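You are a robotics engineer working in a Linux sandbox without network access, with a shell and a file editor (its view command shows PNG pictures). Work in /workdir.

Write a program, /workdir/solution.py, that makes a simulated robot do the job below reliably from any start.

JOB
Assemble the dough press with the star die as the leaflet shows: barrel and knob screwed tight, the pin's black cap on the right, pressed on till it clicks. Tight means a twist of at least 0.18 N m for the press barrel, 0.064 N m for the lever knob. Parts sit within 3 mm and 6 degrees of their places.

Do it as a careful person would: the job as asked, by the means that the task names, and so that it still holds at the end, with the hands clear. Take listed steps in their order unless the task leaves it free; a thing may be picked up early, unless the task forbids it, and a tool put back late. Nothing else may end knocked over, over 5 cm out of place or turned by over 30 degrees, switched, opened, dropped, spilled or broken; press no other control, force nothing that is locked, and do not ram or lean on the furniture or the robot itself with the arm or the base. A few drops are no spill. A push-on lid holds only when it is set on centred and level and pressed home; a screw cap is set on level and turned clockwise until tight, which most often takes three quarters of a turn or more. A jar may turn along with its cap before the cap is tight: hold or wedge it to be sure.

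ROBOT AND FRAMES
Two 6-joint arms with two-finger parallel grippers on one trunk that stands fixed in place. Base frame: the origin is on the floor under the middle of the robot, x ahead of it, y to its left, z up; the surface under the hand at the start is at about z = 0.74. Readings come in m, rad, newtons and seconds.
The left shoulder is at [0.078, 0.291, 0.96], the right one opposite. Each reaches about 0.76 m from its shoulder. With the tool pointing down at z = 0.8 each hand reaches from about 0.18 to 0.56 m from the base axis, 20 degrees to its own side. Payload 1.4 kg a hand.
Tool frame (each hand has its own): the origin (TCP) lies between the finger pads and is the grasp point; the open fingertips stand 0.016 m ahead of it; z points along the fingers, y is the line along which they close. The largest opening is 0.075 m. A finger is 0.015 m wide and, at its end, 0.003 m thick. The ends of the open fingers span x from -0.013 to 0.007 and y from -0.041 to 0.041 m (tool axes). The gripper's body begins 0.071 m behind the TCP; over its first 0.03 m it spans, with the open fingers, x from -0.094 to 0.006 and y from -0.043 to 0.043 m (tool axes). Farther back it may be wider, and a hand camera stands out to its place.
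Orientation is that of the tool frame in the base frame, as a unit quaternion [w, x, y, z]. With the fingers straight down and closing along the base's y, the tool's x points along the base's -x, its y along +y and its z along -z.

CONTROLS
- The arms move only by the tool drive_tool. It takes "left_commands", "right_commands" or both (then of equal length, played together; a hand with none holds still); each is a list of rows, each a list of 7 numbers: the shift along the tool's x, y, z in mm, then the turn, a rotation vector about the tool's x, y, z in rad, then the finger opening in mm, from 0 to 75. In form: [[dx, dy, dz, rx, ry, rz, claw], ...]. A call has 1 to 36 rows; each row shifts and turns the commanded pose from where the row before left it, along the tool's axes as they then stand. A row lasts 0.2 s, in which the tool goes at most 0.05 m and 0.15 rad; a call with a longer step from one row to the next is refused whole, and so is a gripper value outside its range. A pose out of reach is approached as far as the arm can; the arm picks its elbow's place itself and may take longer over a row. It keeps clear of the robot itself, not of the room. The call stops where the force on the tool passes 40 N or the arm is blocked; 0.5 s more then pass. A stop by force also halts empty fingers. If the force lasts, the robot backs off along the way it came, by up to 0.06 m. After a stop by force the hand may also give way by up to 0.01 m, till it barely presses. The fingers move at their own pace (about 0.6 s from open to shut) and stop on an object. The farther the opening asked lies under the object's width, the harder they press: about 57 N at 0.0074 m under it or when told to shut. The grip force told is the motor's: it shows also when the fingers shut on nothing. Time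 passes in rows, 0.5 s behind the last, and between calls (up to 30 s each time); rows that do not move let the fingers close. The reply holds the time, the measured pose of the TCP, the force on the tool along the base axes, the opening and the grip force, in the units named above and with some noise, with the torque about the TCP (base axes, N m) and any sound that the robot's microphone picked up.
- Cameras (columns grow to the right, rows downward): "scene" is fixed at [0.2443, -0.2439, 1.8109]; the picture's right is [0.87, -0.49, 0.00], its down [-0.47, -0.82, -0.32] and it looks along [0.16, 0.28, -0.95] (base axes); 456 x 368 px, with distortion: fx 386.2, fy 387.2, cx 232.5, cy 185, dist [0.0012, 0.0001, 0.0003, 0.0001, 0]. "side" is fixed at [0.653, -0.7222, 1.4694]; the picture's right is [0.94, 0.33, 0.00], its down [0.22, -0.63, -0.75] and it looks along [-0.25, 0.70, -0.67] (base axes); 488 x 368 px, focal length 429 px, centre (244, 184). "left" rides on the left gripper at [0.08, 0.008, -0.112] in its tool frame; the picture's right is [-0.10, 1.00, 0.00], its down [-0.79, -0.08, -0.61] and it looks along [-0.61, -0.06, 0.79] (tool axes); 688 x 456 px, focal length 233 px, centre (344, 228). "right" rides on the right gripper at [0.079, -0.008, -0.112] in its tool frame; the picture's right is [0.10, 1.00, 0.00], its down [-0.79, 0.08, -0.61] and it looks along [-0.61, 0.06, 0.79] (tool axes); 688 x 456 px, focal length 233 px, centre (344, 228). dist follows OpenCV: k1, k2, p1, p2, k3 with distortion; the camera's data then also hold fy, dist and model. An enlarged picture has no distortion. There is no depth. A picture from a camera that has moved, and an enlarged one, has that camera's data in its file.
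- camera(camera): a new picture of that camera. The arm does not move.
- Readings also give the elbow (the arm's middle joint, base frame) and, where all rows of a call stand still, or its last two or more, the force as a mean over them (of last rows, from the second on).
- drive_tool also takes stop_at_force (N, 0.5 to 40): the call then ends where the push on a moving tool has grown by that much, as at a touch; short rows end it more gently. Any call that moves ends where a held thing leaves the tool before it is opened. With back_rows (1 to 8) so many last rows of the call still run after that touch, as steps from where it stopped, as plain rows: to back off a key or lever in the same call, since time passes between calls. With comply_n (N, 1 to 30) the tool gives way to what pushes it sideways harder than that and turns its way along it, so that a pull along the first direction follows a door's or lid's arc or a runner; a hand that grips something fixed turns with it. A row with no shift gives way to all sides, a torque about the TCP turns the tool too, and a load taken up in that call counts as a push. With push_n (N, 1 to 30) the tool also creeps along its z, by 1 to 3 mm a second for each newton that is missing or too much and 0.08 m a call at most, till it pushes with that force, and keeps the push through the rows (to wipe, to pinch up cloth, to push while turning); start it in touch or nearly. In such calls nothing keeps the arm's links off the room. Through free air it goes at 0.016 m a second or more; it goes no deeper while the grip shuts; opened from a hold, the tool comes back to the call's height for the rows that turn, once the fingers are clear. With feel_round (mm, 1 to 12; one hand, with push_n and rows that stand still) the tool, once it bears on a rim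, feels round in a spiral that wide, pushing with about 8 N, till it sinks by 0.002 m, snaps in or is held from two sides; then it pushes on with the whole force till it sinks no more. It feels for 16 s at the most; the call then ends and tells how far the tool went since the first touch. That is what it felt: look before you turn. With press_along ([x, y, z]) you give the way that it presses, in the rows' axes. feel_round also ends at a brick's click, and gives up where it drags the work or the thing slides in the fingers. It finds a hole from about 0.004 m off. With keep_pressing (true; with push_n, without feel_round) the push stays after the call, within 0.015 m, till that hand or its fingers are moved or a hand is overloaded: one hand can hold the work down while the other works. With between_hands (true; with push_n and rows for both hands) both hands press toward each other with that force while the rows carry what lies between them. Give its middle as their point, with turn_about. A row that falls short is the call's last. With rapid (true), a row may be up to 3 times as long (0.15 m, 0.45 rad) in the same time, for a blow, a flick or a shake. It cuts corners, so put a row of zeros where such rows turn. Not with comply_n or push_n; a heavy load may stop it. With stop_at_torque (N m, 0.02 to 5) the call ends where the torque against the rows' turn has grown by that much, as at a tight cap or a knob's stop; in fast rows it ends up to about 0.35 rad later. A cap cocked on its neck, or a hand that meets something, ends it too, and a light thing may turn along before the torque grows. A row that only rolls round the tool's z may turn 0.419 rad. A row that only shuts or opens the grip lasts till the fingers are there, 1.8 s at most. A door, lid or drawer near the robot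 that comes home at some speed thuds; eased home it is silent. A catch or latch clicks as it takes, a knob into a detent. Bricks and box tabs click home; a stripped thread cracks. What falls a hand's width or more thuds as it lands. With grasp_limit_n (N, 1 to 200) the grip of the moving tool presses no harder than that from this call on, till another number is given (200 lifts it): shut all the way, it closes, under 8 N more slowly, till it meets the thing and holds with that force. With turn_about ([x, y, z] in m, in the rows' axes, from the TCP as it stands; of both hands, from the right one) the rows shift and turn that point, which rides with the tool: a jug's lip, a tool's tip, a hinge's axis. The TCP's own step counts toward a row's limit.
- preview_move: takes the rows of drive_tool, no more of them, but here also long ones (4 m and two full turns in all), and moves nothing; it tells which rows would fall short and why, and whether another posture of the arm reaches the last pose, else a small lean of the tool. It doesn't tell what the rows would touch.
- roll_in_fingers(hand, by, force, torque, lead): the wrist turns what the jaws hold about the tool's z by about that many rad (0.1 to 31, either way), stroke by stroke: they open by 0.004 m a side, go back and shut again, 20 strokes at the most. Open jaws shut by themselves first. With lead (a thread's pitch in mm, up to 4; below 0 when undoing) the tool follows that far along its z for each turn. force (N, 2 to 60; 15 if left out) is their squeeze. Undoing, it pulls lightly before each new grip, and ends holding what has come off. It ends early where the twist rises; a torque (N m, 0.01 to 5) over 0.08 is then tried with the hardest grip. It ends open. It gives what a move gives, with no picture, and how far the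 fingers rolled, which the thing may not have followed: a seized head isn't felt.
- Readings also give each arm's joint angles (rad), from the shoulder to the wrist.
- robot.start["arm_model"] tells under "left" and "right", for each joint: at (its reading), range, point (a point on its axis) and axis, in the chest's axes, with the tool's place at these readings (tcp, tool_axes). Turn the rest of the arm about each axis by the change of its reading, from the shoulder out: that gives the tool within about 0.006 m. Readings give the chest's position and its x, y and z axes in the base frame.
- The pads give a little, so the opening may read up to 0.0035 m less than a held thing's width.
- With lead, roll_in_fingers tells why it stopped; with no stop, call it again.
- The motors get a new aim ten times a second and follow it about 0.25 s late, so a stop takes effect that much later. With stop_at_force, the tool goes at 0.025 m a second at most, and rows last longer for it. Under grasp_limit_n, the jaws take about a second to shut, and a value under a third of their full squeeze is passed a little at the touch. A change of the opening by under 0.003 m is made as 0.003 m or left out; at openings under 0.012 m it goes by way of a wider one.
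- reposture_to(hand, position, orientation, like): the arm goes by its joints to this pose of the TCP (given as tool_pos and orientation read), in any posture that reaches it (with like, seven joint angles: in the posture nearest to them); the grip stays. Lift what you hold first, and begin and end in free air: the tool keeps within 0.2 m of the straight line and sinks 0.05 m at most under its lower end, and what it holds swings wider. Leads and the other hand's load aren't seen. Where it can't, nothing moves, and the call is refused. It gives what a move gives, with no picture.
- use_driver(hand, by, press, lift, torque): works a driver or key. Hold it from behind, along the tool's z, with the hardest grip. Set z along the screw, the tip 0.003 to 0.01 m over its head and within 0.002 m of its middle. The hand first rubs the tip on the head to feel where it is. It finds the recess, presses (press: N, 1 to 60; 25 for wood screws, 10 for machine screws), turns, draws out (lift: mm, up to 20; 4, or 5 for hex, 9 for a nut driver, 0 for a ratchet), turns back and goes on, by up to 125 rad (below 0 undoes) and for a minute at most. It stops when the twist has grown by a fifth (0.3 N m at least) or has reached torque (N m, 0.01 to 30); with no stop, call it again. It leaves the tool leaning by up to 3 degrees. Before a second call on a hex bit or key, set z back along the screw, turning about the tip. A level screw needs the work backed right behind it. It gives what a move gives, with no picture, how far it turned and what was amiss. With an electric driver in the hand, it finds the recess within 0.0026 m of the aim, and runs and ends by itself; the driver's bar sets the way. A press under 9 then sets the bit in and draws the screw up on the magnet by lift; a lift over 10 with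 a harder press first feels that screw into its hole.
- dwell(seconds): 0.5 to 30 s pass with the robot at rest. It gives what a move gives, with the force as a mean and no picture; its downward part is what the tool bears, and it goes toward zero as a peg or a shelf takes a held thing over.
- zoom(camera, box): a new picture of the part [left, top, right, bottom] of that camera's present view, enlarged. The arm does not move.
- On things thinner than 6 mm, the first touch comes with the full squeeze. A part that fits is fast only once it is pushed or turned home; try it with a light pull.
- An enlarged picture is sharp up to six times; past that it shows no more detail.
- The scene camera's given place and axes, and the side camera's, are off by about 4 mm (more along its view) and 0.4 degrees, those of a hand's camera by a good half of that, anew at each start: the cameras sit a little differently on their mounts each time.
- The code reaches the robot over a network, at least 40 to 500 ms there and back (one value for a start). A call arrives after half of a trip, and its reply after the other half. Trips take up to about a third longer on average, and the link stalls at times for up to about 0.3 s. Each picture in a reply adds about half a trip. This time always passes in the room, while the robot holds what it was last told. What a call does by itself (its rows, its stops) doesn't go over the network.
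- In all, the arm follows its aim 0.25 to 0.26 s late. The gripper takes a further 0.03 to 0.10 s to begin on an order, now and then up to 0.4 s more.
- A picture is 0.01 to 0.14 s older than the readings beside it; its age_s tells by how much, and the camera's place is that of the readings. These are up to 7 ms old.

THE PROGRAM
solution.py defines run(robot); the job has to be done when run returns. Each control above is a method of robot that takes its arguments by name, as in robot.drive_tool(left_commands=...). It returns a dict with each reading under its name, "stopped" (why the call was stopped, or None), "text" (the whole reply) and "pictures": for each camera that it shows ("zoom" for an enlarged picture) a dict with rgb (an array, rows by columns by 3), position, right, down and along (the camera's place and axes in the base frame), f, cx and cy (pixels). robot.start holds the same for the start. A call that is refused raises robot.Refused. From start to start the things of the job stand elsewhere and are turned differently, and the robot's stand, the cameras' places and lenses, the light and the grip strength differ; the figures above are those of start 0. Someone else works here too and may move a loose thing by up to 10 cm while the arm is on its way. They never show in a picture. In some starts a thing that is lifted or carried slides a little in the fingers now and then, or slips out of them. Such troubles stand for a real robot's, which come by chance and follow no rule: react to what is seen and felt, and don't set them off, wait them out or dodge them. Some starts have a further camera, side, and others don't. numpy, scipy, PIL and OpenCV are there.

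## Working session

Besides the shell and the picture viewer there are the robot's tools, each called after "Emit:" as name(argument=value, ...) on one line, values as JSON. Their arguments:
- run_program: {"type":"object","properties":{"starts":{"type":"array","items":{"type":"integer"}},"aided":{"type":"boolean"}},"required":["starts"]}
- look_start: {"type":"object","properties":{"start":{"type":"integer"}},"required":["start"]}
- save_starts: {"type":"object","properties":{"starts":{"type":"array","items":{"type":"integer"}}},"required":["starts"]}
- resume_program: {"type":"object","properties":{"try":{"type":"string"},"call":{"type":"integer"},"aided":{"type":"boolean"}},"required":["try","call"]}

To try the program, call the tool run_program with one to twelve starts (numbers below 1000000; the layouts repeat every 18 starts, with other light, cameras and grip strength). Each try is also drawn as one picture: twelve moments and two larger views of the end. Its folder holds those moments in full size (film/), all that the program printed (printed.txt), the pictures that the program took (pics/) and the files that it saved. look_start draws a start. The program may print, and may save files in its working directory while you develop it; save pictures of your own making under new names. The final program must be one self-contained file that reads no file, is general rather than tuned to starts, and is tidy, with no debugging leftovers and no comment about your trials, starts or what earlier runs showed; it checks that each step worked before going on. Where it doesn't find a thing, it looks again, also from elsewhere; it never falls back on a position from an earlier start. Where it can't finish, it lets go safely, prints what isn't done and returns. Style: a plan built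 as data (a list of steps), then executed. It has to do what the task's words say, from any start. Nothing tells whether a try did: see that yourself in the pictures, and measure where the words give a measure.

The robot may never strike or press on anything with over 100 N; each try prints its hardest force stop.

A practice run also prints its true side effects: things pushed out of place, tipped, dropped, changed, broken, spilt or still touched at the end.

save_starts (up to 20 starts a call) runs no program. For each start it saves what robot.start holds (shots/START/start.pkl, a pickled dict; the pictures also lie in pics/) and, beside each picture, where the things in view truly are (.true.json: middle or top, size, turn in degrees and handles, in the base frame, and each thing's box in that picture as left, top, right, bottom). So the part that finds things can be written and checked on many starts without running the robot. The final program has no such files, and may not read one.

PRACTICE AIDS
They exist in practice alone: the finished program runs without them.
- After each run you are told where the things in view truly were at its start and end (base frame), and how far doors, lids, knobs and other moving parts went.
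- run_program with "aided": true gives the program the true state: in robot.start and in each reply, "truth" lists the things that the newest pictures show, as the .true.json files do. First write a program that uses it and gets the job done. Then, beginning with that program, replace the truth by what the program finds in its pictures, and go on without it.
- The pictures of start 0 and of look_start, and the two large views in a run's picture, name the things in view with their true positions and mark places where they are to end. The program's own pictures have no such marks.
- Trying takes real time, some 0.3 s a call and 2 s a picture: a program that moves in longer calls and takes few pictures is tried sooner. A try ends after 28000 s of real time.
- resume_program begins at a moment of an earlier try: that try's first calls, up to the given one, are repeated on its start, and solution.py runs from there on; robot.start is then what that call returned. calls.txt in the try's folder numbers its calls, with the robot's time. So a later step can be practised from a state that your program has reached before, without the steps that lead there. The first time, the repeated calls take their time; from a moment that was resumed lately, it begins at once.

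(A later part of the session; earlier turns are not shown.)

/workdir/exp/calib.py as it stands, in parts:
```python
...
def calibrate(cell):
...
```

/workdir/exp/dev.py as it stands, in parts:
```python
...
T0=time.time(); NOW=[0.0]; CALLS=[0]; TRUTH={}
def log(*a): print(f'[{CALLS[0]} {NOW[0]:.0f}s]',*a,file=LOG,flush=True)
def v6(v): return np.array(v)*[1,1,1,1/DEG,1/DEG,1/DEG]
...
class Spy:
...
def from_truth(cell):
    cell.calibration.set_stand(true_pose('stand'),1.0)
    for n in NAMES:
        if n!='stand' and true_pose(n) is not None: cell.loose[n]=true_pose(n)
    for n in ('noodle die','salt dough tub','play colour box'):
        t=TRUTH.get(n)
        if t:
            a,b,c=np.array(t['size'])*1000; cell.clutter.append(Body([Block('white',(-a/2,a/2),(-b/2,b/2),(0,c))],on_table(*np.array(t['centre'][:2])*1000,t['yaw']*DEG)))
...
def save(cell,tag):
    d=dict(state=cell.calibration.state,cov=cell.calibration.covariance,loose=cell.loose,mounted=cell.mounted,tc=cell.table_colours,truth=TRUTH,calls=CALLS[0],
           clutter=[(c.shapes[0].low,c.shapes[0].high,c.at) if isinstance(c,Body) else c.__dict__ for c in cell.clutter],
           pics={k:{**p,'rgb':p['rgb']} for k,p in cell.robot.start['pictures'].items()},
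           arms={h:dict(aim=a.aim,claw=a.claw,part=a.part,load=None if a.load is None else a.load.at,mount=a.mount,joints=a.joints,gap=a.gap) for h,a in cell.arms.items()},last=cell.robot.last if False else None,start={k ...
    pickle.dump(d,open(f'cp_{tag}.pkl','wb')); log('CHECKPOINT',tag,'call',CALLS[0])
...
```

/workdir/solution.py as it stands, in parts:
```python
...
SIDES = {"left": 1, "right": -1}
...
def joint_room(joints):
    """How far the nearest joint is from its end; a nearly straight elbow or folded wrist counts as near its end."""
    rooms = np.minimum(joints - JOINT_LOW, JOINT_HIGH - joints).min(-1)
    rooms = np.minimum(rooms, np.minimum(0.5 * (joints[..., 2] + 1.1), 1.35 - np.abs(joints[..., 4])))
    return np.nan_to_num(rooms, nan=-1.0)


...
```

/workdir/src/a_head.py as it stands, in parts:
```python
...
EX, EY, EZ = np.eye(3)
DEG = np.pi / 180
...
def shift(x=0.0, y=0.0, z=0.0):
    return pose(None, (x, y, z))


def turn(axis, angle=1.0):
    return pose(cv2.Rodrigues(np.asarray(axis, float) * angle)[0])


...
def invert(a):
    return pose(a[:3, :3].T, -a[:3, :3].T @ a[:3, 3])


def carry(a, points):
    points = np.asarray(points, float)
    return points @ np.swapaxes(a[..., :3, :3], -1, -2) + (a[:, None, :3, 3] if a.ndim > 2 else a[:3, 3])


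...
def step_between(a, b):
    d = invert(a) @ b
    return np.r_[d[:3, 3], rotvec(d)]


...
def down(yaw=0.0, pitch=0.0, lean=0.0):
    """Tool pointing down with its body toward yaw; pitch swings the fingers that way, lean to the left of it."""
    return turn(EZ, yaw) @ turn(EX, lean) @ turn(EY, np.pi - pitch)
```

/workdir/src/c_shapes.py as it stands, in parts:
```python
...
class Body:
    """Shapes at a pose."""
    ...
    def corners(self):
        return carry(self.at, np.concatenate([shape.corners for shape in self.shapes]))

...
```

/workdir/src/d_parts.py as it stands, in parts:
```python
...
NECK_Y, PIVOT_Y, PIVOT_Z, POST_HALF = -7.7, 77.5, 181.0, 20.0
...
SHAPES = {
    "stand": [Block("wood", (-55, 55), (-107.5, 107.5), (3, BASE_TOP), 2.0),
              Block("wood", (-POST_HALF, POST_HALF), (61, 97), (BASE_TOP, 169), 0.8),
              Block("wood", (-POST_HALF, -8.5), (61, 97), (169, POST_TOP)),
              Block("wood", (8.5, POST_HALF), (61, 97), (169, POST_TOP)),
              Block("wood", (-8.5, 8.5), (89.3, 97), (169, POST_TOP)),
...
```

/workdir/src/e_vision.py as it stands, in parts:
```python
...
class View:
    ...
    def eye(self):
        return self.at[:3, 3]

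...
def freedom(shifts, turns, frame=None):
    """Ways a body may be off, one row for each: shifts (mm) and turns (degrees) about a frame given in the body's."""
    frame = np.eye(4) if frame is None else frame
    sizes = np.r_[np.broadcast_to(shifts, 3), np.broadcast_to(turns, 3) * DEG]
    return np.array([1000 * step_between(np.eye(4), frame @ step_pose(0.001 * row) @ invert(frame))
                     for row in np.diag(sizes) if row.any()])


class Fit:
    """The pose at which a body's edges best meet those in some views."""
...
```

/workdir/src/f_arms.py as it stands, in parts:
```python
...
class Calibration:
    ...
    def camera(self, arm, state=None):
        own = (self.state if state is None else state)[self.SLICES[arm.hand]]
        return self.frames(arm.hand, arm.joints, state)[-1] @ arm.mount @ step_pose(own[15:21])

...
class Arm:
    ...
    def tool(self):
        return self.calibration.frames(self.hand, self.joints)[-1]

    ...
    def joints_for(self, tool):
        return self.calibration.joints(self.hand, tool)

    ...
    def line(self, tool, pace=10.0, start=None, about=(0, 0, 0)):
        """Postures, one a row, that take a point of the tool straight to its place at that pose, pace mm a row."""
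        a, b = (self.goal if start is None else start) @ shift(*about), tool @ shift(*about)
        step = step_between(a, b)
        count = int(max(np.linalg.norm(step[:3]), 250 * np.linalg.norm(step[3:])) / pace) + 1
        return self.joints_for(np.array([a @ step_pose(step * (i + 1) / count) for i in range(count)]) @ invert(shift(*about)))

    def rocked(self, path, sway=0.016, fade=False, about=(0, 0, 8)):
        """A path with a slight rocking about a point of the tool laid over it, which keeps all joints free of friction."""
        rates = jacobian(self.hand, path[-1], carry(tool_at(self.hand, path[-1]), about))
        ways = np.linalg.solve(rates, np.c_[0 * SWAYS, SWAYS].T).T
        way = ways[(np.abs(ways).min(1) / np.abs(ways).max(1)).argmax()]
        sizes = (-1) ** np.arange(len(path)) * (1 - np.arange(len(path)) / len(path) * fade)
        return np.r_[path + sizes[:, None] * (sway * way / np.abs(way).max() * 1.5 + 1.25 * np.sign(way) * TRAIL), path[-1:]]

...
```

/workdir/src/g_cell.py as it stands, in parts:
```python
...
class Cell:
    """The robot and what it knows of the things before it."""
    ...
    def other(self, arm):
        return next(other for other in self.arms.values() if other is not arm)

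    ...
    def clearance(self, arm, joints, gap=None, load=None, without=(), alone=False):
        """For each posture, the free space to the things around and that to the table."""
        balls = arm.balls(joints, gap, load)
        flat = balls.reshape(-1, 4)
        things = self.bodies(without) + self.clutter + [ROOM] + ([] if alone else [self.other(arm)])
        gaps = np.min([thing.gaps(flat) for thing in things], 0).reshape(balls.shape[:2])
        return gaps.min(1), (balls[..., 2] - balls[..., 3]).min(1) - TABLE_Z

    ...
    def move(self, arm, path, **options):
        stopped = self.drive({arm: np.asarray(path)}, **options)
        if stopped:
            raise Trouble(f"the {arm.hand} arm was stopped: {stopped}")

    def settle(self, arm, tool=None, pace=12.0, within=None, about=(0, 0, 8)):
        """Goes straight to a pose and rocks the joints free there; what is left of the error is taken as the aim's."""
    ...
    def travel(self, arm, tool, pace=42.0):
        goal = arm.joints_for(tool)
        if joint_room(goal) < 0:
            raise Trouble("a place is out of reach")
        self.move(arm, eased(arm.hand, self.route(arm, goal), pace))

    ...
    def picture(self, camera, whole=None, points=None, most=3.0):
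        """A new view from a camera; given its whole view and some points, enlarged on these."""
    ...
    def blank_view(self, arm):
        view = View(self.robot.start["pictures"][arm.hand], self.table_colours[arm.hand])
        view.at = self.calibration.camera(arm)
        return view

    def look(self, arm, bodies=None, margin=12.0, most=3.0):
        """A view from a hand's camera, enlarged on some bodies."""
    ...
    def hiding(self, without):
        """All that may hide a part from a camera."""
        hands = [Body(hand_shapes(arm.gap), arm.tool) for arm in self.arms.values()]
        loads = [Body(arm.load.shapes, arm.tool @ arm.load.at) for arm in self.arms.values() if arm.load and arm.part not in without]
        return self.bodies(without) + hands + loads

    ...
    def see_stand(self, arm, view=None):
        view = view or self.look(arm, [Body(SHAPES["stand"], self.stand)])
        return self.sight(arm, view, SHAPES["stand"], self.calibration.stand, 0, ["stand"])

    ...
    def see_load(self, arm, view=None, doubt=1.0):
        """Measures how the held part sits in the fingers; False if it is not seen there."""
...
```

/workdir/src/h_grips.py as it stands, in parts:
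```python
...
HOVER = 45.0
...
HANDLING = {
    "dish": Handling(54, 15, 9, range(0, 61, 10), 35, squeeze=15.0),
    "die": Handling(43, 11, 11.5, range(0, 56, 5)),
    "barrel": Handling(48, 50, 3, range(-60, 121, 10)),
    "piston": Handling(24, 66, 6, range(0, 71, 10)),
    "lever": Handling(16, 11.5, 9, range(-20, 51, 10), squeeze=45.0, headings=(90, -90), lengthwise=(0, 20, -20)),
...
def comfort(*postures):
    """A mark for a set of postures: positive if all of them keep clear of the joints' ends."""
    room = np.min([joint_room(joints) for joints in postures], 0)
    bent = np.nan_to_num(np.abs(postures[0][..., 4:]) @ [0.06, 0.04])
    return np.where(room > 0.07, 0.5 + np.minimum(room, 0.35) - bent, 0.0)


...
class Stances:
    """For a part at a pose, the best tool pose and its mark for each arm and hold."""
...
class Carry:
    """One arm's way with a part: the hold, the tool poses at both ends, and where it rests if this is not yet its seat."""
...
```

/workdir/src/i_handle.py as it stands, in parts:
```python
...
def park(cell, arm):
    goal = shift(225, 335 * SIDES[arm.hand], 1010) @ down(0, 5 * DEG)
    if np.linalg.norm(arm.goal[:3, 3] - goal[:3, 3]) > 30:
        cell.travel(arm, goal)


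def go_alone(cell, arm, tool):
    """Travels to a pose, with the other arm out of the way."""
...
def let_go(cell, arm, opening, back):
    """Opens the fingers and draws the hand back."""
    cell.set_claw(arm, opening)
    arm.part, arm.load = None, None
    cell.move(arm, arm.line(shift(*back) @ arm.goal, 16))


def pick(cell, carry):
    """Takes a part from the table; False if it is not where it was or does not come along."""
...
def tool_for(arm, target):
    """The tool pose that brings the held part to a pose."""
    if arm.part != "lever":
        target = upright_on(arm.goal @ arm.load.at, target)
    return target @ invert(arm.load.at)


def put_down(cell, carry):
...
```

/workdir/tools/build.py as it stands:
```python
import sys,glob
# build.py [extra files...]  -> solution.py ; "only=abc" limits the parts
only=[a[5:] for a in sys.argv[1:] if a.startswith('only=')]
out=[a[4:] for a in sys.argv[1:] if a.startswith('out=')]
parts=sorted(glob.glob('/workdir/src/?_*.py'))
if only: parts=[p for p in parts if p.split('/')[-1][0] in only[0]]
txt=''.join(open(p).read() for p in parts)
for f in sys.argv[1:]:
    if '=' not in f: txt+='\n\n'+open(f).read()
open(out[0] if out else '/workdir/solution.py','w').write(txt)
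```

View /workdir/view/a.png

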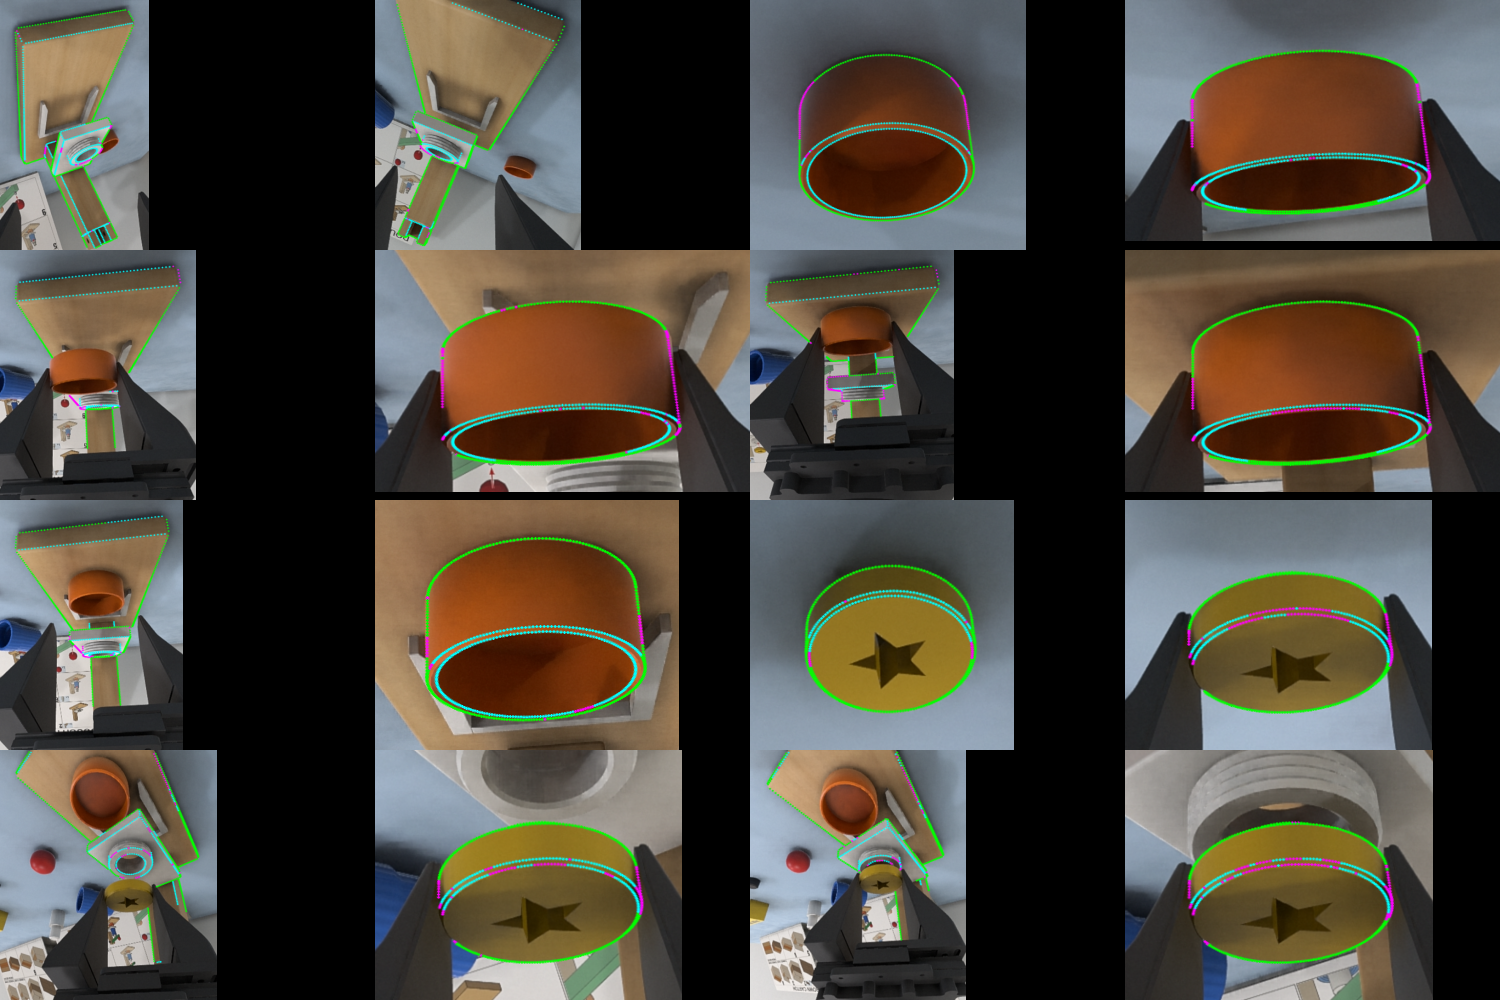

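```bash
cd /workdir && cat >> exp/calib.py <<'E'
def observe(cell,arm,target,pitches,headings=None,d=(50,70,100),park_other=False):
    out=[];cost=[]
    heading=np.arctan2(target[1]-300*SIDES[arm.hand],target[0]-60)
    hs=heading+np.arange(-75,76,15)*DEG if headings is None else np.array(headings)*DEG
    for (i,h),(k,pitch),dd,x in itertools.product(enumerate(hs),enumerate(pitches),d,(10,40)):
        out.append(shift(*target)@down(h,pitch*DEG)@shift(-x,0,-dd)); cost.append(k*1.0+dd*0.01+x*0.005+(abs(h-heading) if headings is None else i*0.7))
    out=np.array(out); q=arm.joints_for(out); ok=joint_room(q)>0.1; out,q,cost=out[ok],q[ok],np.array(cost)[ok]
    if not len(q): log('no view'); return False
    ok=np.minimum(*cell.clearance(arm,q))>14
    if not ok.any(): log('no view'); return False
    cell.travel(arm,out[ok][cost[ok].argmin()]); return True
E
cat > exp/e5.py <<'E'
def run(robot):
    robot=Spy(robot); cell=Cell(robot); from_truth(cell); calibrate(cell); save(cell,'cal')
    left,right=cell.arms.values()
    for arm,target,pitches,hs,r in [(left,(0,PIVOT_Y,PIVOT_Z),(65,55,45),(-70,-60,-50),28),(right,(0,PIVOT_Y,PIVOT_Z),(65,55,45),(70,60,50),28),(left,(0,PIVOT_Y,PIVOT_Z),(40,50),(0,-10),28),(left,(0,NECK_Y,78),(60,50),None,34),(left,(0,NECK_Y,78),(20,30),None,34),(left,(0,-10,22),(55,50),(0,-10,-20),42)]:
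        park(cell,cell.other(arm)); p=carry(cell.stand,target)
        if observe(cell,arm,p,pitches,hs):
            s=cell.see_stand(arm); v=cell.picture(arm.hand,cell.blank_view(arm),p+r*np.r_[np.eye(3),-np.eye(3)],6); v.at=cell.calibration.camera(arm)
            Fit([v],Body(SHAPES['stand'],s),freedom(.3,.05),cell.hiding(['stand']),search=False)
    for name in ('die','cap','knob','piston','pin','lever','barrel'):
      try:
        home=cell.loose[name]; H=HANDLING[name]
        st=Stances(cell,name,home,H.lift*EZ,H.wide); c=Carry(cell,name,st,st,st.marks,home); arm=c.arm; other=cell.other(arm); park(cell,other)
        log('==',name,arm.hand,c.mark)
        if not pick(cell,c): log('no pick'); continue
        log('gap',arm.gap,'in hand vs plan',v6(step_between(invert(c.hold),arm.load.at)))
        air=shift(400,60*SIDES[arm.hand],940)@turn(EZ,0)@(home if name=='barrel' else np.eye(4))
        if name=='barrel': air=shift(400,-60,940)@turn(EZ,-110*DEG)@turn(EY,90*DEG)
        if name=='lever': air=shift(400,60,960)@turn(EZ,np.pi/2*np.sign(c.hold[1,0]) if 0 else 0); air=max((shift(400,90,960)@turn(EZ,a*DEG) for a in range(0,360,30)),key=lambda a:comfort(arm.joints_for(a@c.hold))+0.0)
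        tools=air@H.rolls@c.hold; G=tools[comfort(arm.joints_for(tools)).argmax()]; cell.travel(arm,G); cell.see_load(arm)
        for pitches in ((68,60),(100,90,80)):
            b=Body(SHAPES[name],arm.tool@arm.load.at); p=b.corners().mean(0) if name!='lever' else carry(b.at,[0,72,10])
            if observe(cell,other,p,pitches):
                v=cell.look(other,[b],6,6); Fit([v],b,freedom(3,1),cell.hiding([name]))
        park(cell,other)
        if name=='pin':
            go_alone(cell,arm,shift(z=60)@c.end); cell.settle(arm,shift(z=50)@c.end); continue_=1
            cell.move(arm,arm.rocked(arm.line(tool_for(arm,shift(z=3)@home),2.5),0.004)); cell.loose[name]=home; let_go(cell,arm,H.wide,HOVER*EZ)
        else: put_down(cell,c)
      except Trouble as e: log('TROUBLE',e)
    log('real',time.time()-T0)
E
python3 tools/build.py exp/dev.py exp/calib.py exp/e5.py
```

```text
(no output)
```

Emit:
run_program(starts=[0], aided=true)

```text
start 0: the program crashed; ended at 37 s after 18 calls; force stops 0; side effects: press stand is still touched; picture: runs/009_start0/film.png
truly, at the start (base frame, m): press stand middle [0.488, 0.072, 0.837], turned -90.0 degrees; catch dish middle [0.634, 0.193, 0.751], turned 121.0 degrees; star die middle [0.325, -0.003, 0.747], turned 147.0 degrees; press piston middle [0.591, -0.231, 0.777], turned -70.0 degrees; press lever middle [0.308, 0.255, 0.756], turned 178.0 degrees; pivot pin middle [0.418, 0.215, 0.78], turned 63.0 degrees; press barrel middle [0.585, -0.085, 0.766], turned 24.0 degrees; pin cap middle [0.438, -0.214, 0.749], turned -80.0 degrees; lever knob middle [0.456, -0.069, 0.757], turned 126.0 degrees; salt dough tub middle [0.358, -0.38, 0.771], turned -78.0 degrees; pin block middle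 [0.418, 0.215, 0.762], turned -117.0 degrees; brown carton left bottom flap middle [0.323, -0.565, 0.748], turned to 0.0 degrees (shut 90.0, open 0.0); brown carton front bottom flap middle [0.319, -0.595, 0.742], turned to 0.0 degrees (shut 90.0, open 0.0); brown carton left wall middle [0.403, -0.565, 0.748], turned to 2.0 degrees (shut 90.0, open 0.0); play colour box middle [0.483, -0.375, 0.765], turned -97.0 degrees; brown carton middle [0.403, -0.595, 0.742], turned -90.0 degrees
truly, at the end (base frame, m): press stand middle [0.434, 0.099, 0.838], turned -85.0 degrees; catch dish middle [0.634, 0.193, 0.751], turned 121.0 degrees; star die middle [0.325, -0.003, 0.747], turned 147.0 degrees; press piston middle [0.591, -0.231, 0.777], turned -70.0 degrees; press lever middle [0.308, 0.255, 0.756], turned 178.0 degrees; pivot pin middle [0.418, 0.215, 0.78], turned 63.0 degrees; press barrel middle [0.585, -0.085, 0.766], turned 24.0 degrees; pin cap middle [0.438, -0.214, 0.749], turned -80.0 degrees; lever knob middle [0.456, -0.069, 0.757], turned 126.0 degrees; pin block middle [0.418, 0.215, 0.762], turned -117.0 degrees; salt dough tub middle [0.358, -0.38, 0.771], turned -78.0 degrees; noodle die middle [0.328, -0.15, 0.747], turned 90.0 degrees; play colour box middle [0.483, -0.375, 0.765], turned -97.0 degrees; brown carton left bottom flap middle [0.323, -0.565, 0.748], turned to 0.0 degrees (shut 90.0, open 0.0); dough press leaflet middle [0.77, -0.163, 0.873], turned -93.0 degrees; brown carton front bottom flap middle [0.319, -0.595, 0.742], turned to 0.0 degrees (shut 90.0, open 0.0)
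truly, parts that move: brown carton left bottom flap turns from 90 (shut) to 0 (open) degrees: 0 at the start, 0 to 0 on the way, 0 at the end; brown carton front bottom flap turns from 90 (shut) to 0 (open) degrees: 0 at the start, 0 to 0 on the way, 0 at the end; brown carton left wall turns from 90 (shut) to 0 (open) degrees: 2 at the start, 2 to 2 on the way, 2 at the end; door lever turns from 0 (shut) to 40 (open) degrees: -0 at the start, -0 to -0 on the way, -0 at the end
Traceback (most recent call last):
  File "solution.py", line 1381, in run
    Fit([v],Body(SHAPES['stand'],s),freedom(.3,.05),cell.hiding(['stand']),search=False)
    ~~~^^^^^^^^^^^^^^^^^^^^^^^^^^^^^^^^^^^^^^^^^^^^^^^^^^^^^^^^^^^^^^^^^^^^^^^^^^^^^^^^^
  File "solution.py", line 1310, in fit_init
    _fit(s,views,body,modes,others,*a,**k)
    ~~~~^^^^^^^^^^^^^^^^^^^^^^^^^^^^^^^^^^
  File "solution.py", line 620, in __init__
    self.refine(reach, widths)
    ~~~~~~~~~~~^^^^^^^^^^^^^^^
  File "solution.py", line 657, in refine
    outlines = self.outlines(reach)
  File "solution.py", line 633, in outlines
    found = [Outline(view, Body(self.shapes, self.at), self.others, reach, spacing) for view in self.views]
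                                             ^^^^^^^
  File "solution.py", line 626, in at
    return self.guess @ step_pose(self.amounts @ self.modes)
           ~~~~~~~~~~~^~~~~~~~~~~~~~~~~~~~~~~~~~~~~~~~~~~~~~
ValueError: matmul: Input operand 0 does not have enough dimensions (has 0, gufunc core with signature (n?,k),(k,m?)->(n?,m?) requires 1)
```

```bash
cd /workdir; ls; wc -l src/*.py exp/*.py tools/*.py; ls runs; cat runs/009_start0/log.txt | cut -c1-250 | tail -40
```

```text
exp
pics
runs
shots
solution.py
src
start0
tools
view
    99 src/a_head.py
    52 src/b_kin.py
   189 src/c_shapes.py
    91 src/d_parts.py
   237 src/e_vision.py
   161 src/f_arms.py
   197 src/g_cell.py
   124 src/h_grips.py
   105 src/i_handle.py
     5 exp/base.py
    34 exp/calib.py
    78 exp/dev.py
    50 exp/e1.py
    25 exp/e2.py
    45 exp/e3.py
    23 exp/e4.py
    30 exp/e5.py
    21 tools/am.py
    74 tools/bp.py
    10 tools/build.py
    10 tools/lay.py
    10 tools/lay2.py
     4 tools/lib.py
    14 tools/mont.py
     9 tools/refit.py
    12 tools/t1.py
    27 tools/t10.py
     9 tools/t11.py
    23 tools/t2.py
    27 tools/t3.py
    15 tools/t4.py
    21 tools/t5.py
    58 tools/t6.py
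    14 tools/t7.py
    25 tools/t8.py
    15 tools/t9.py
  1943 total
002_start0
003_start0
003_start1
003_start6
004_start0
005_start0
005_start11
005_start5
006_start13
006_start4
007_start0
008_start0
009_start0
[3 4s]    fit 001_stand sup 0.41 cov 0.93 n 718 f 377 moved [-11.7 -25.4  -5.3  -2.9   0.7   4.9] sd [0.2 1.  0.8 0.4 0.2 0.2]
[5 7s]    fit 002_stand sup 0.14 cov 0.59 n 648 f 420 moved [14.5 -5.   1.3 -0.7 -1.1  0.2] sd [1.3 0.4 0.4 0.2 0.6 0.6]
[7 13s]    fit 003_stand sup 0.25 cov 0.74 n 669 f 420 moved [-6.4 12.1  6.7  3.5 -3.9  5.2] sd [0.3 0.9 0.3 0.3 0.2 0.2]
[10 20s]    fit 004_stand sup 0.08 cov 0.33 n 710 f 371 moved [  7.  -15.7  -7.8  -1.6  -0.9   1.2] sd [1.  1.1 1.1 0.6 0.5 0.9]
[12 23s]    fit 005_stand sup 0.31 cov 0.63 n 605 f 331 moved [-36.  -22.9   6.7  -2.8   1.9   2.3] sd [0.8 0.6 0.4 0.2 0.3 0.4]
[14 28s]    fit 006_stand sup 0.45 cov 0.90 n 516 f 370 moved [-38.2 -13.3   0.4  -0.5   2.7   3.5] sd [0.1 0.7 0.3 0.3 0.1 0.1]
[14 28s] CHECKPOINT cal call 14
[17 36s]    fit 007_stand sup 0.16 cov 0.21 n 339 f 355 moved [-3.6 -3.1  6.3 -0.9 -0.2  1. ] sd [1.6 1.2 0.5 0.4 0.7 0.8]
```

```bash
cd /workdir; cat src/a_head.py src/b_kin.py src/c_shapes.py
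```

```text
"""Assembles the dough press. Lengths are in millimetres, angles in radians, poses are 4x4 matrices."""
import itertools

import cv2
import numpy as np
from scipy.spatial import ConvexHull
from scipy.spatial.distance import cdist
from scipy.spatial.transform import Rotation

TABLE_Z = 740.0
EX, EY, EZ = np.eye(3)
DEG = np.pi / 180


class Trouble(Exception):
    """A step did not work."""


# ---------------------------------------------------------------- poses

def unit(v):
    v = np.asarray(v, float)
    return v / np.maximum(np.linalg.norm(v, axis=-1, keepdims=True), 1e-12)


def pose(rotation=None, place=(0, 0, 0)):
    out = np.eye(4)
    if rotation is not None:
        out[:3, :3] = rotation
    out[:3, 3] = place
    return out


def shift(x=0.0, y=0.0, z=0.0):
    return pose(None, (x, y, z))


def turn(axis, angle=1.0):
    return pose(cv2.Rodrigues(np.asarray(axis, float) * angle)[0])


def turns(axis, angles):
    """A stack of turns about one unit axis."""
    angles, cross = np.asarray(angles, float)[..., None, None], np.zeros((4, 4))
    cross[:3, :3] = np.cross(np.eye(3), axis)
    return np.eye(4) + np.sin(angles) * cross + (1 - np.cos(angles)) * cross @ cross


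def invert(a):
    return pose(a[:3, :3].T, -a[:3, :3].T @ a[:3, 3])


def carry(a, points):
    points = np.asarray(points, float)
    return points @ np.swapaxes(a[..., :3, :3], -1, -2) + (a[:, None, :3, 3] if a.ndim > 2 else a[:3, 3])


def rotvec(a):
    return Rotation.from_matrix(a[:3, :3]).as_rotvec()


def step_pose(v):
    """Pose of a shift v[:3] and a rotation vector v[3:]."""
    return pose(turn(v[3:6])[:3, :3], v[:3])


def step_between(a, b):
    d = invert(a) @ b
    return np.r_[d[:3, 3], rotvec(d)]


def blend(a, b, share):
    return a @ step_pose(step_between(a, b) * share)


def yaw_of(a):
    return np.arctan2(a[1, 0], a[0, 0])


def wrap(angle):
    return (angle + np.pi) % (2 * np.pi) - np.pi


def angle_between(u, v):
    return np.arccos(np.clip(unit(u) @ unit(v), -1, 1))


def swing(u, v):
    """The least rotation that takes direction u to direction v."""
    return turn(unit(np.cross(u, v)), angle_between(u, v))


def on_table(x, y, yaw=0.0):
    return shift(x, y, TABLE_Z) @ turn(EZ, yaw)


def down(yaw=0.0, pitch=0.0, lean=0.0):
    """Tool pointing down with its body toward yaw; pitch swings the fingers that way, lean to the left of it."""
    return turn(EZ, yaw) @ turn(EX, lean) @ turn(EY, np.pi - pitch)


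# ---------------------------------------------------------------- arm kinematics

SIDES = {"left": 1, "right": -1}
JOINT_LOW = np.array([-2.55, -1.536, -1.536, -1.536, -1.536, -2.059])
JOINT_HIGH = np.array([2.55, 2.059, 1.483, 1.536, 1.536, 2.059])
JOINT_AXES = np.array([EZ, EY, EY, EY, EZ, EX])
LINKS = np.array([[60, 0, 960], [20, 0, 0], [0, 0, 264], [245, 0, 60], [74, 0, 0], [0, 0, 0]], float)
WRIST_TO_TOOL = pose([[0, 0, 1], [0, 1, 0], [-1, 0, 0]], (166.3, 0, -44.0))


def joint_frames(hand, joints):
    """The frames behind each of the six joints, then the tool; joints may be a stack."""
    frames, frame = [], shift(y=300 * SIDES[hand])
    for link, axis, angle in zip(LINKS, JOINT_AXES, np.transpose(joints)):
        frame = frame @ shift(*link) @ turns(axis, angle)
        frames.append(frame)
    return frames + [frame @ WRIST_TO_TOOL]


def tool_at(hand, joints):
    return joint_frames(hand, joints)[-1]


def joints_for(hand, tool):
    """Joint angles of the elbow-up posture for a tool pose or a stack of them; nan beyond the arm's length."""
    wrist = tool @ invert(WRIST_TO_TOOL)
    x, y, z = (wrist[..., :3, 3] - [60, 300 * SIDES[hand], 960]).T
    base = np.arctan2(y, x)
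    r = turns(EZ, -base) @ wrist
    pitch, roll = np.arctan2(-r[..., 2, 0], r[..., 0, 0]), np.arctan2(-r[..., 1, 2], r[..., 1, 1])
    yaw = np.arcsin(np.clip(r[..., 1, 0], -1, 1))
    out, up = np.hypot(x, y) - 20 - 74 * np.cos(pitch), z + 74 * np.sin(pitch)
    upper, fore, span = 264.0, np.hypot(245, 60), np.hypot(out, up)
    with np.errstate(invalid="ignore"):
        shoulder = np.arctan2(out, up) - np.arccos((upper ** 2 + span ** 2 - fore ** 2) / (2 * upper * span))
        elbow = np.arccos((span ** 2 - upper ** 2 - fore ** 2) / (2 * upper * fore)) - np.arctan2(245, 60)
    return np.stack([base, shoulder, elbow, wrap(pitch - shoulder - elbow), yaw, roll], -1)


def joint_room(joints):
    """How far the nearest joint is from its end; a nearly straight elbow or folded wrist counts as near its end."""
    rooms = np.minimum(joints - JOINT_LOW, JOINT_HIGH - joints).min(-1)
    rooms = np.minimum(rooms, np.minimum(0.5 * (joints[..., 2] + 1.1), 1.35 - np.abs(joints[..., 4])))
    return np.nan_to_num(rooms, nan=-1.0)


def jacobian(hand, joints, point):
    """Speed of a point that rides with the tool (m) and the tool's turning, for each joint's speed."""
    axes = [(frame[:3, :3] @ axis, frame[:3, 3]) for frame, axis in zip(joint_frames(hand, joints), JOINT_AXES)]
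    return np.array([np.r_[np.cross(axis, point - origin) / 1000, axis] for axis, origin in axes]).T


# ---------------------------------------------------------------- shapes

ROOMY = 25.0


def along_line(a, b, step):
    n = max(int(np.linalg.norm(b - a) / step), 1)
    return a + ((np.arange(n) + 0.5) / n)[:, None] * (b - a), np.tile(unit(b - a), (n, 1))


def along_circle(radius, step):
    n = max(int(2 * np.pi * radius / step), 12)
    a = (np.arange(n) + 0.5) * 2 * np.pi / n
    return radius * np.c_[np.cos(a), np.sin(a), 0 * a], np.c_[-np.sin(a), np.cos(a), 0 * a]


def points_as_balls(points, radius=0.0):
    return np.c_[points, np.full(len(points), radius)]


class Convex:
    """The hull of some corners; it hides and blocks things but has no edges to look for."""

    def __init__(self, paint, corners):
        self.paint, self.corners = paint, np.array(corners, float)
        planes = ConvexHull(self.corners).equations
        self.planes = planes[np.unique(planes.round(4) + 0.0, axis=0, return_index=True)[1]]

    def hit(self, eye, rays):
        rate, height = rays @ self.planes[:, :3].T, self.planes[:, :3] @ eye + self.planes[:, 3]
        t = -height / np.where(np.abs(rate) < 1e-9, 1e-9, rate)
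        enter, leave = np.where(rate < -1e-9, t, 0).max(1), np.where(rate < -1e-9, np.inf, t).min(1)
        return np.where(enter < leave, enter, np.inf)

    def distance(self, points):
        return (points @ self.planes[:, :3].T + self.planes[:, 3]).max(1)

    def edges(self, eye, step):
        return []


class Block(Convex):
    """A box with slightly rounded edges."""

    def __init__(self, paint, x, y, z, rounding=0.5, plain=False):
        self.paint, self.rounding, self.plain = paint, rounding, plain
        self.low, self.high = np.array([x, y, z], float).T
        self.corners = np.array(list(itertools.product(x, y, z)), float)
        self.planes = np.r_[np.c_[np.eye(3), -self.high], np.c_[-np.eye(3), self.low]]

    def distance(self, points):
        d = np.maximum(self.low - points, points - self.high)
        return np.linalg.norm(np.maximum(d, 0), axis=1) + np.minimum(d.max(1), 0)

    def balls(self):
        sides = [(a, b) for a, b in itertools.combinations(self.corners, 2) if (a != b).sum() == 1]
        return points_as_balls(np.concatenate([self.corners] + [along_line(a, b, 14)[0] for a, b in sides]))

    def edges(self, eye, step):
        out, core = [], (self.low + self.rounding, self.high - self.rounding)
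        for k, i, j in itertools.product(range(3), (0, 1), (0, 1)) if not self.plain else ():
            u, v = (k + 1) % 3, (k + 2) % 3
            a, outward = core[0].copy(), np.zeros(3)
            a[u], a[v], outward[u], outward[v] = core[i][u], core[j][v], 2 * i - 1, 2 * j - 1
            b = a.copy()
            b[k] = core[1][k]
            facing = (eye - a)[[u, v]] * outward[[u, v]] > 0
            if not facing.any():
                continue
            if not facing.all():
                across = np.cross(np.eye(3)[k], eye - a)
                outward = across * np.sign(across @ outward)
            points, tangents = along_line(a, b, step)
            out.append((points + self.rounding * unit(outward), tangents))
        return out


class Turned:
    """A body of revolution about its frame's z. The profile lists (radius, z); rims names those that show."""

    def __init__(self, paint, profile, frame=None, rims=None):
        self.paint, self.profile = paint, np.array(profile, float)
        self.frame = np.eye(4) if frame is None else frame
        self.back = invert(self.frame)
        self.rims = self.profile if rims is None else self.profile[list(rims)]
        self.spans = list(zip(self.profile, np.roll(self.profile, -1, 0)))
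        self.radius, self.z = self.profile[:, 0].max(), (self.profile[:, 1].min(), self.profile[:, 1].max())
        r = self.radius
        self.corners = carry(self.frame, list(itertools.product((-r, r), (-r, r), self.z)))

    def hit(self, eye, rays):
        o, d = carry(self.back, eye), rays @ self.back[:3, :3].T
        dd, od, oo = (d[:, :2] ** 2).sum(1), d[:, :2] @ o[:2], o[:2] @ o[:2]
        nearest = np.full(len(d), np.inf)
        with np.errstate(all="ignore"):
            for (r0, z0), (r1, z1) in self.spans:
                if z0 == z1:
                    t = (z0 - o[2]) / d[:, 2]
                    square = oo + 2 * od * t + dd * t * t
                    found = [(t, (square - r0 * r0) * (square - r1 * r1) <= 0)]
                else:
                    slope = (r1 - r0) / (z1 - z0)
                    r, dr = r0 + slope * (o[2] - z0), slope * d[:, 2]
                    a, b, c = dd - dr * dr, od - r * dr, oo - r * r
                    root = np.sqrt(b * b - a * c)
                    found = [(t, (o[2] + t * d[:, 2] - z0) * (o[2] + t * d[:, 2] - z1) <= 0)
                             for t in ((-b - root) / a, (-b + root) / a)]
                for t, within in found:
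                    nearest = np.where(within & (t > 0) & (t < nearest), t, nearest)
        return nearest

    def distance(self, points):
        p = carry(self.back, points)
        d = np.c_[np.hypot(p[:, 0], p[:, 1]) - self.radius, np.maximum(self.z[0] - p[:, 2], p[:, 2] - self.z[1])]
        return np.linalg.norm(np.maximum(d, 0), axis=1) + np.minimum(d.max(1), 0)

    def balls(self):
        heights = np.linspace(*self.z, 2 + int((self.z[1] - self.z[0]) / 20))
        return points_as_balls(carry(self.frame, np.concatenate([along_circle(self.radius, 12)[0] + z * EZ for z in heights])))

    def edges(self, eye, step):
        o, out = carry(self.back, eye), []
        for r, z in self.rims:
            if r > 0:
                points, tangents = along_circle(r, step)
                out.append((points + z * EZ, tangents))
        for (r0, z0), (r1, z1) in self.spans:
            if z1 - z0 < 2 or r0 == 0:
                continue
            cos = (r0 + (r1 - r0) / (z1 - z0) * (o[2] - z0)) / max(np.hypot(o[0], o[1]), 1e-6)
            for sign in (-1, 1) if abs(cos) < 1 else ():
                a = np.arctan2(o[1], o[0]) + sign * np.arccos(cos)
                radial = np.array([np.cos(a), np.sin(a), 0])
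                out.append(along_line(r0 * radial + z0 * EZ, r1 * radial + z1 * EZ, step))
        return [(carry(self.frame, p), t @ self.frame[:3, :3].T) for p, t in out]


class Ball:
    def __init__(self, paint, centre, radius):
        self.paint, self.centre, self.radius = paint, np.array(centre, float), radius
        self.corners = self.centre + radius * np.array(list(itertools.product((-1, 1), repeat=3)))

    def hit(self, eye, rays):
        middle = rays @ (self.centre - eye)
        square = middle ** 2 - ((self.centre - eye) ** 2).sum() + self.radius ** 2
        return np.where((square > 0) & (middle > 0), middle - np.sqrt(np.abs(square)), np.inf)

    def distance(self, points):
        return np.linalg.norm(points - self.centre, axis=1) - self.radius

    def balls(self):
        return points_as_balls([self.centre], self.radius)

    def edges(self, eye, step):
        to_eye = eye - self.centre
        share = self.radius ** 2 / (to_eye @ to_eye)
        facing = swing(EZ, to_eye)[:3, :3]
        points, tangents = along_circle(self.radius * np.sqrt(1 - share), step)
        return [(points @ facing.T + self.centre + share * to_eye, tangents @ facing.T)]


class Body:
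    """Shapes at a pose."""

    def __init__(self, shapes, at):
        self.shapes, self.at = shapes, at

    def corners(self):
        return carry(self.at, np.concatenate([shape.corners for shape in self.shapes]))

    def balls(self):
        return carry_balls(self.at, np.concatenate([shape.balls() for shape in self.shapes]))

    def gaps(self, balls):
        """The free space between each ball and the body, as far as it is small."""
        points, out = carry(invert(self.at), balls[:, :3]), np.full(len(balls), ROOMY)
        for shape in self.shapes:
            reach = balls[:, 3:] + ROOMY
            near = np.flatnonzero(((points > shape.corners.min(0) - reach) & (points < shape.corners.max(0) + reach)).all(1))
            if len(near):
                out[near] = np.minimum(out[near], shape.distance(points[near]) - balls[near, 3])
        return out


def carry_balls(at, balls):
    centres = carry(at, balls[:, :3])
    return np.concatenate([centres, np.broadcast_to(balls[:, 3:], centres.shape[:-1] + (1,))], -1)
```

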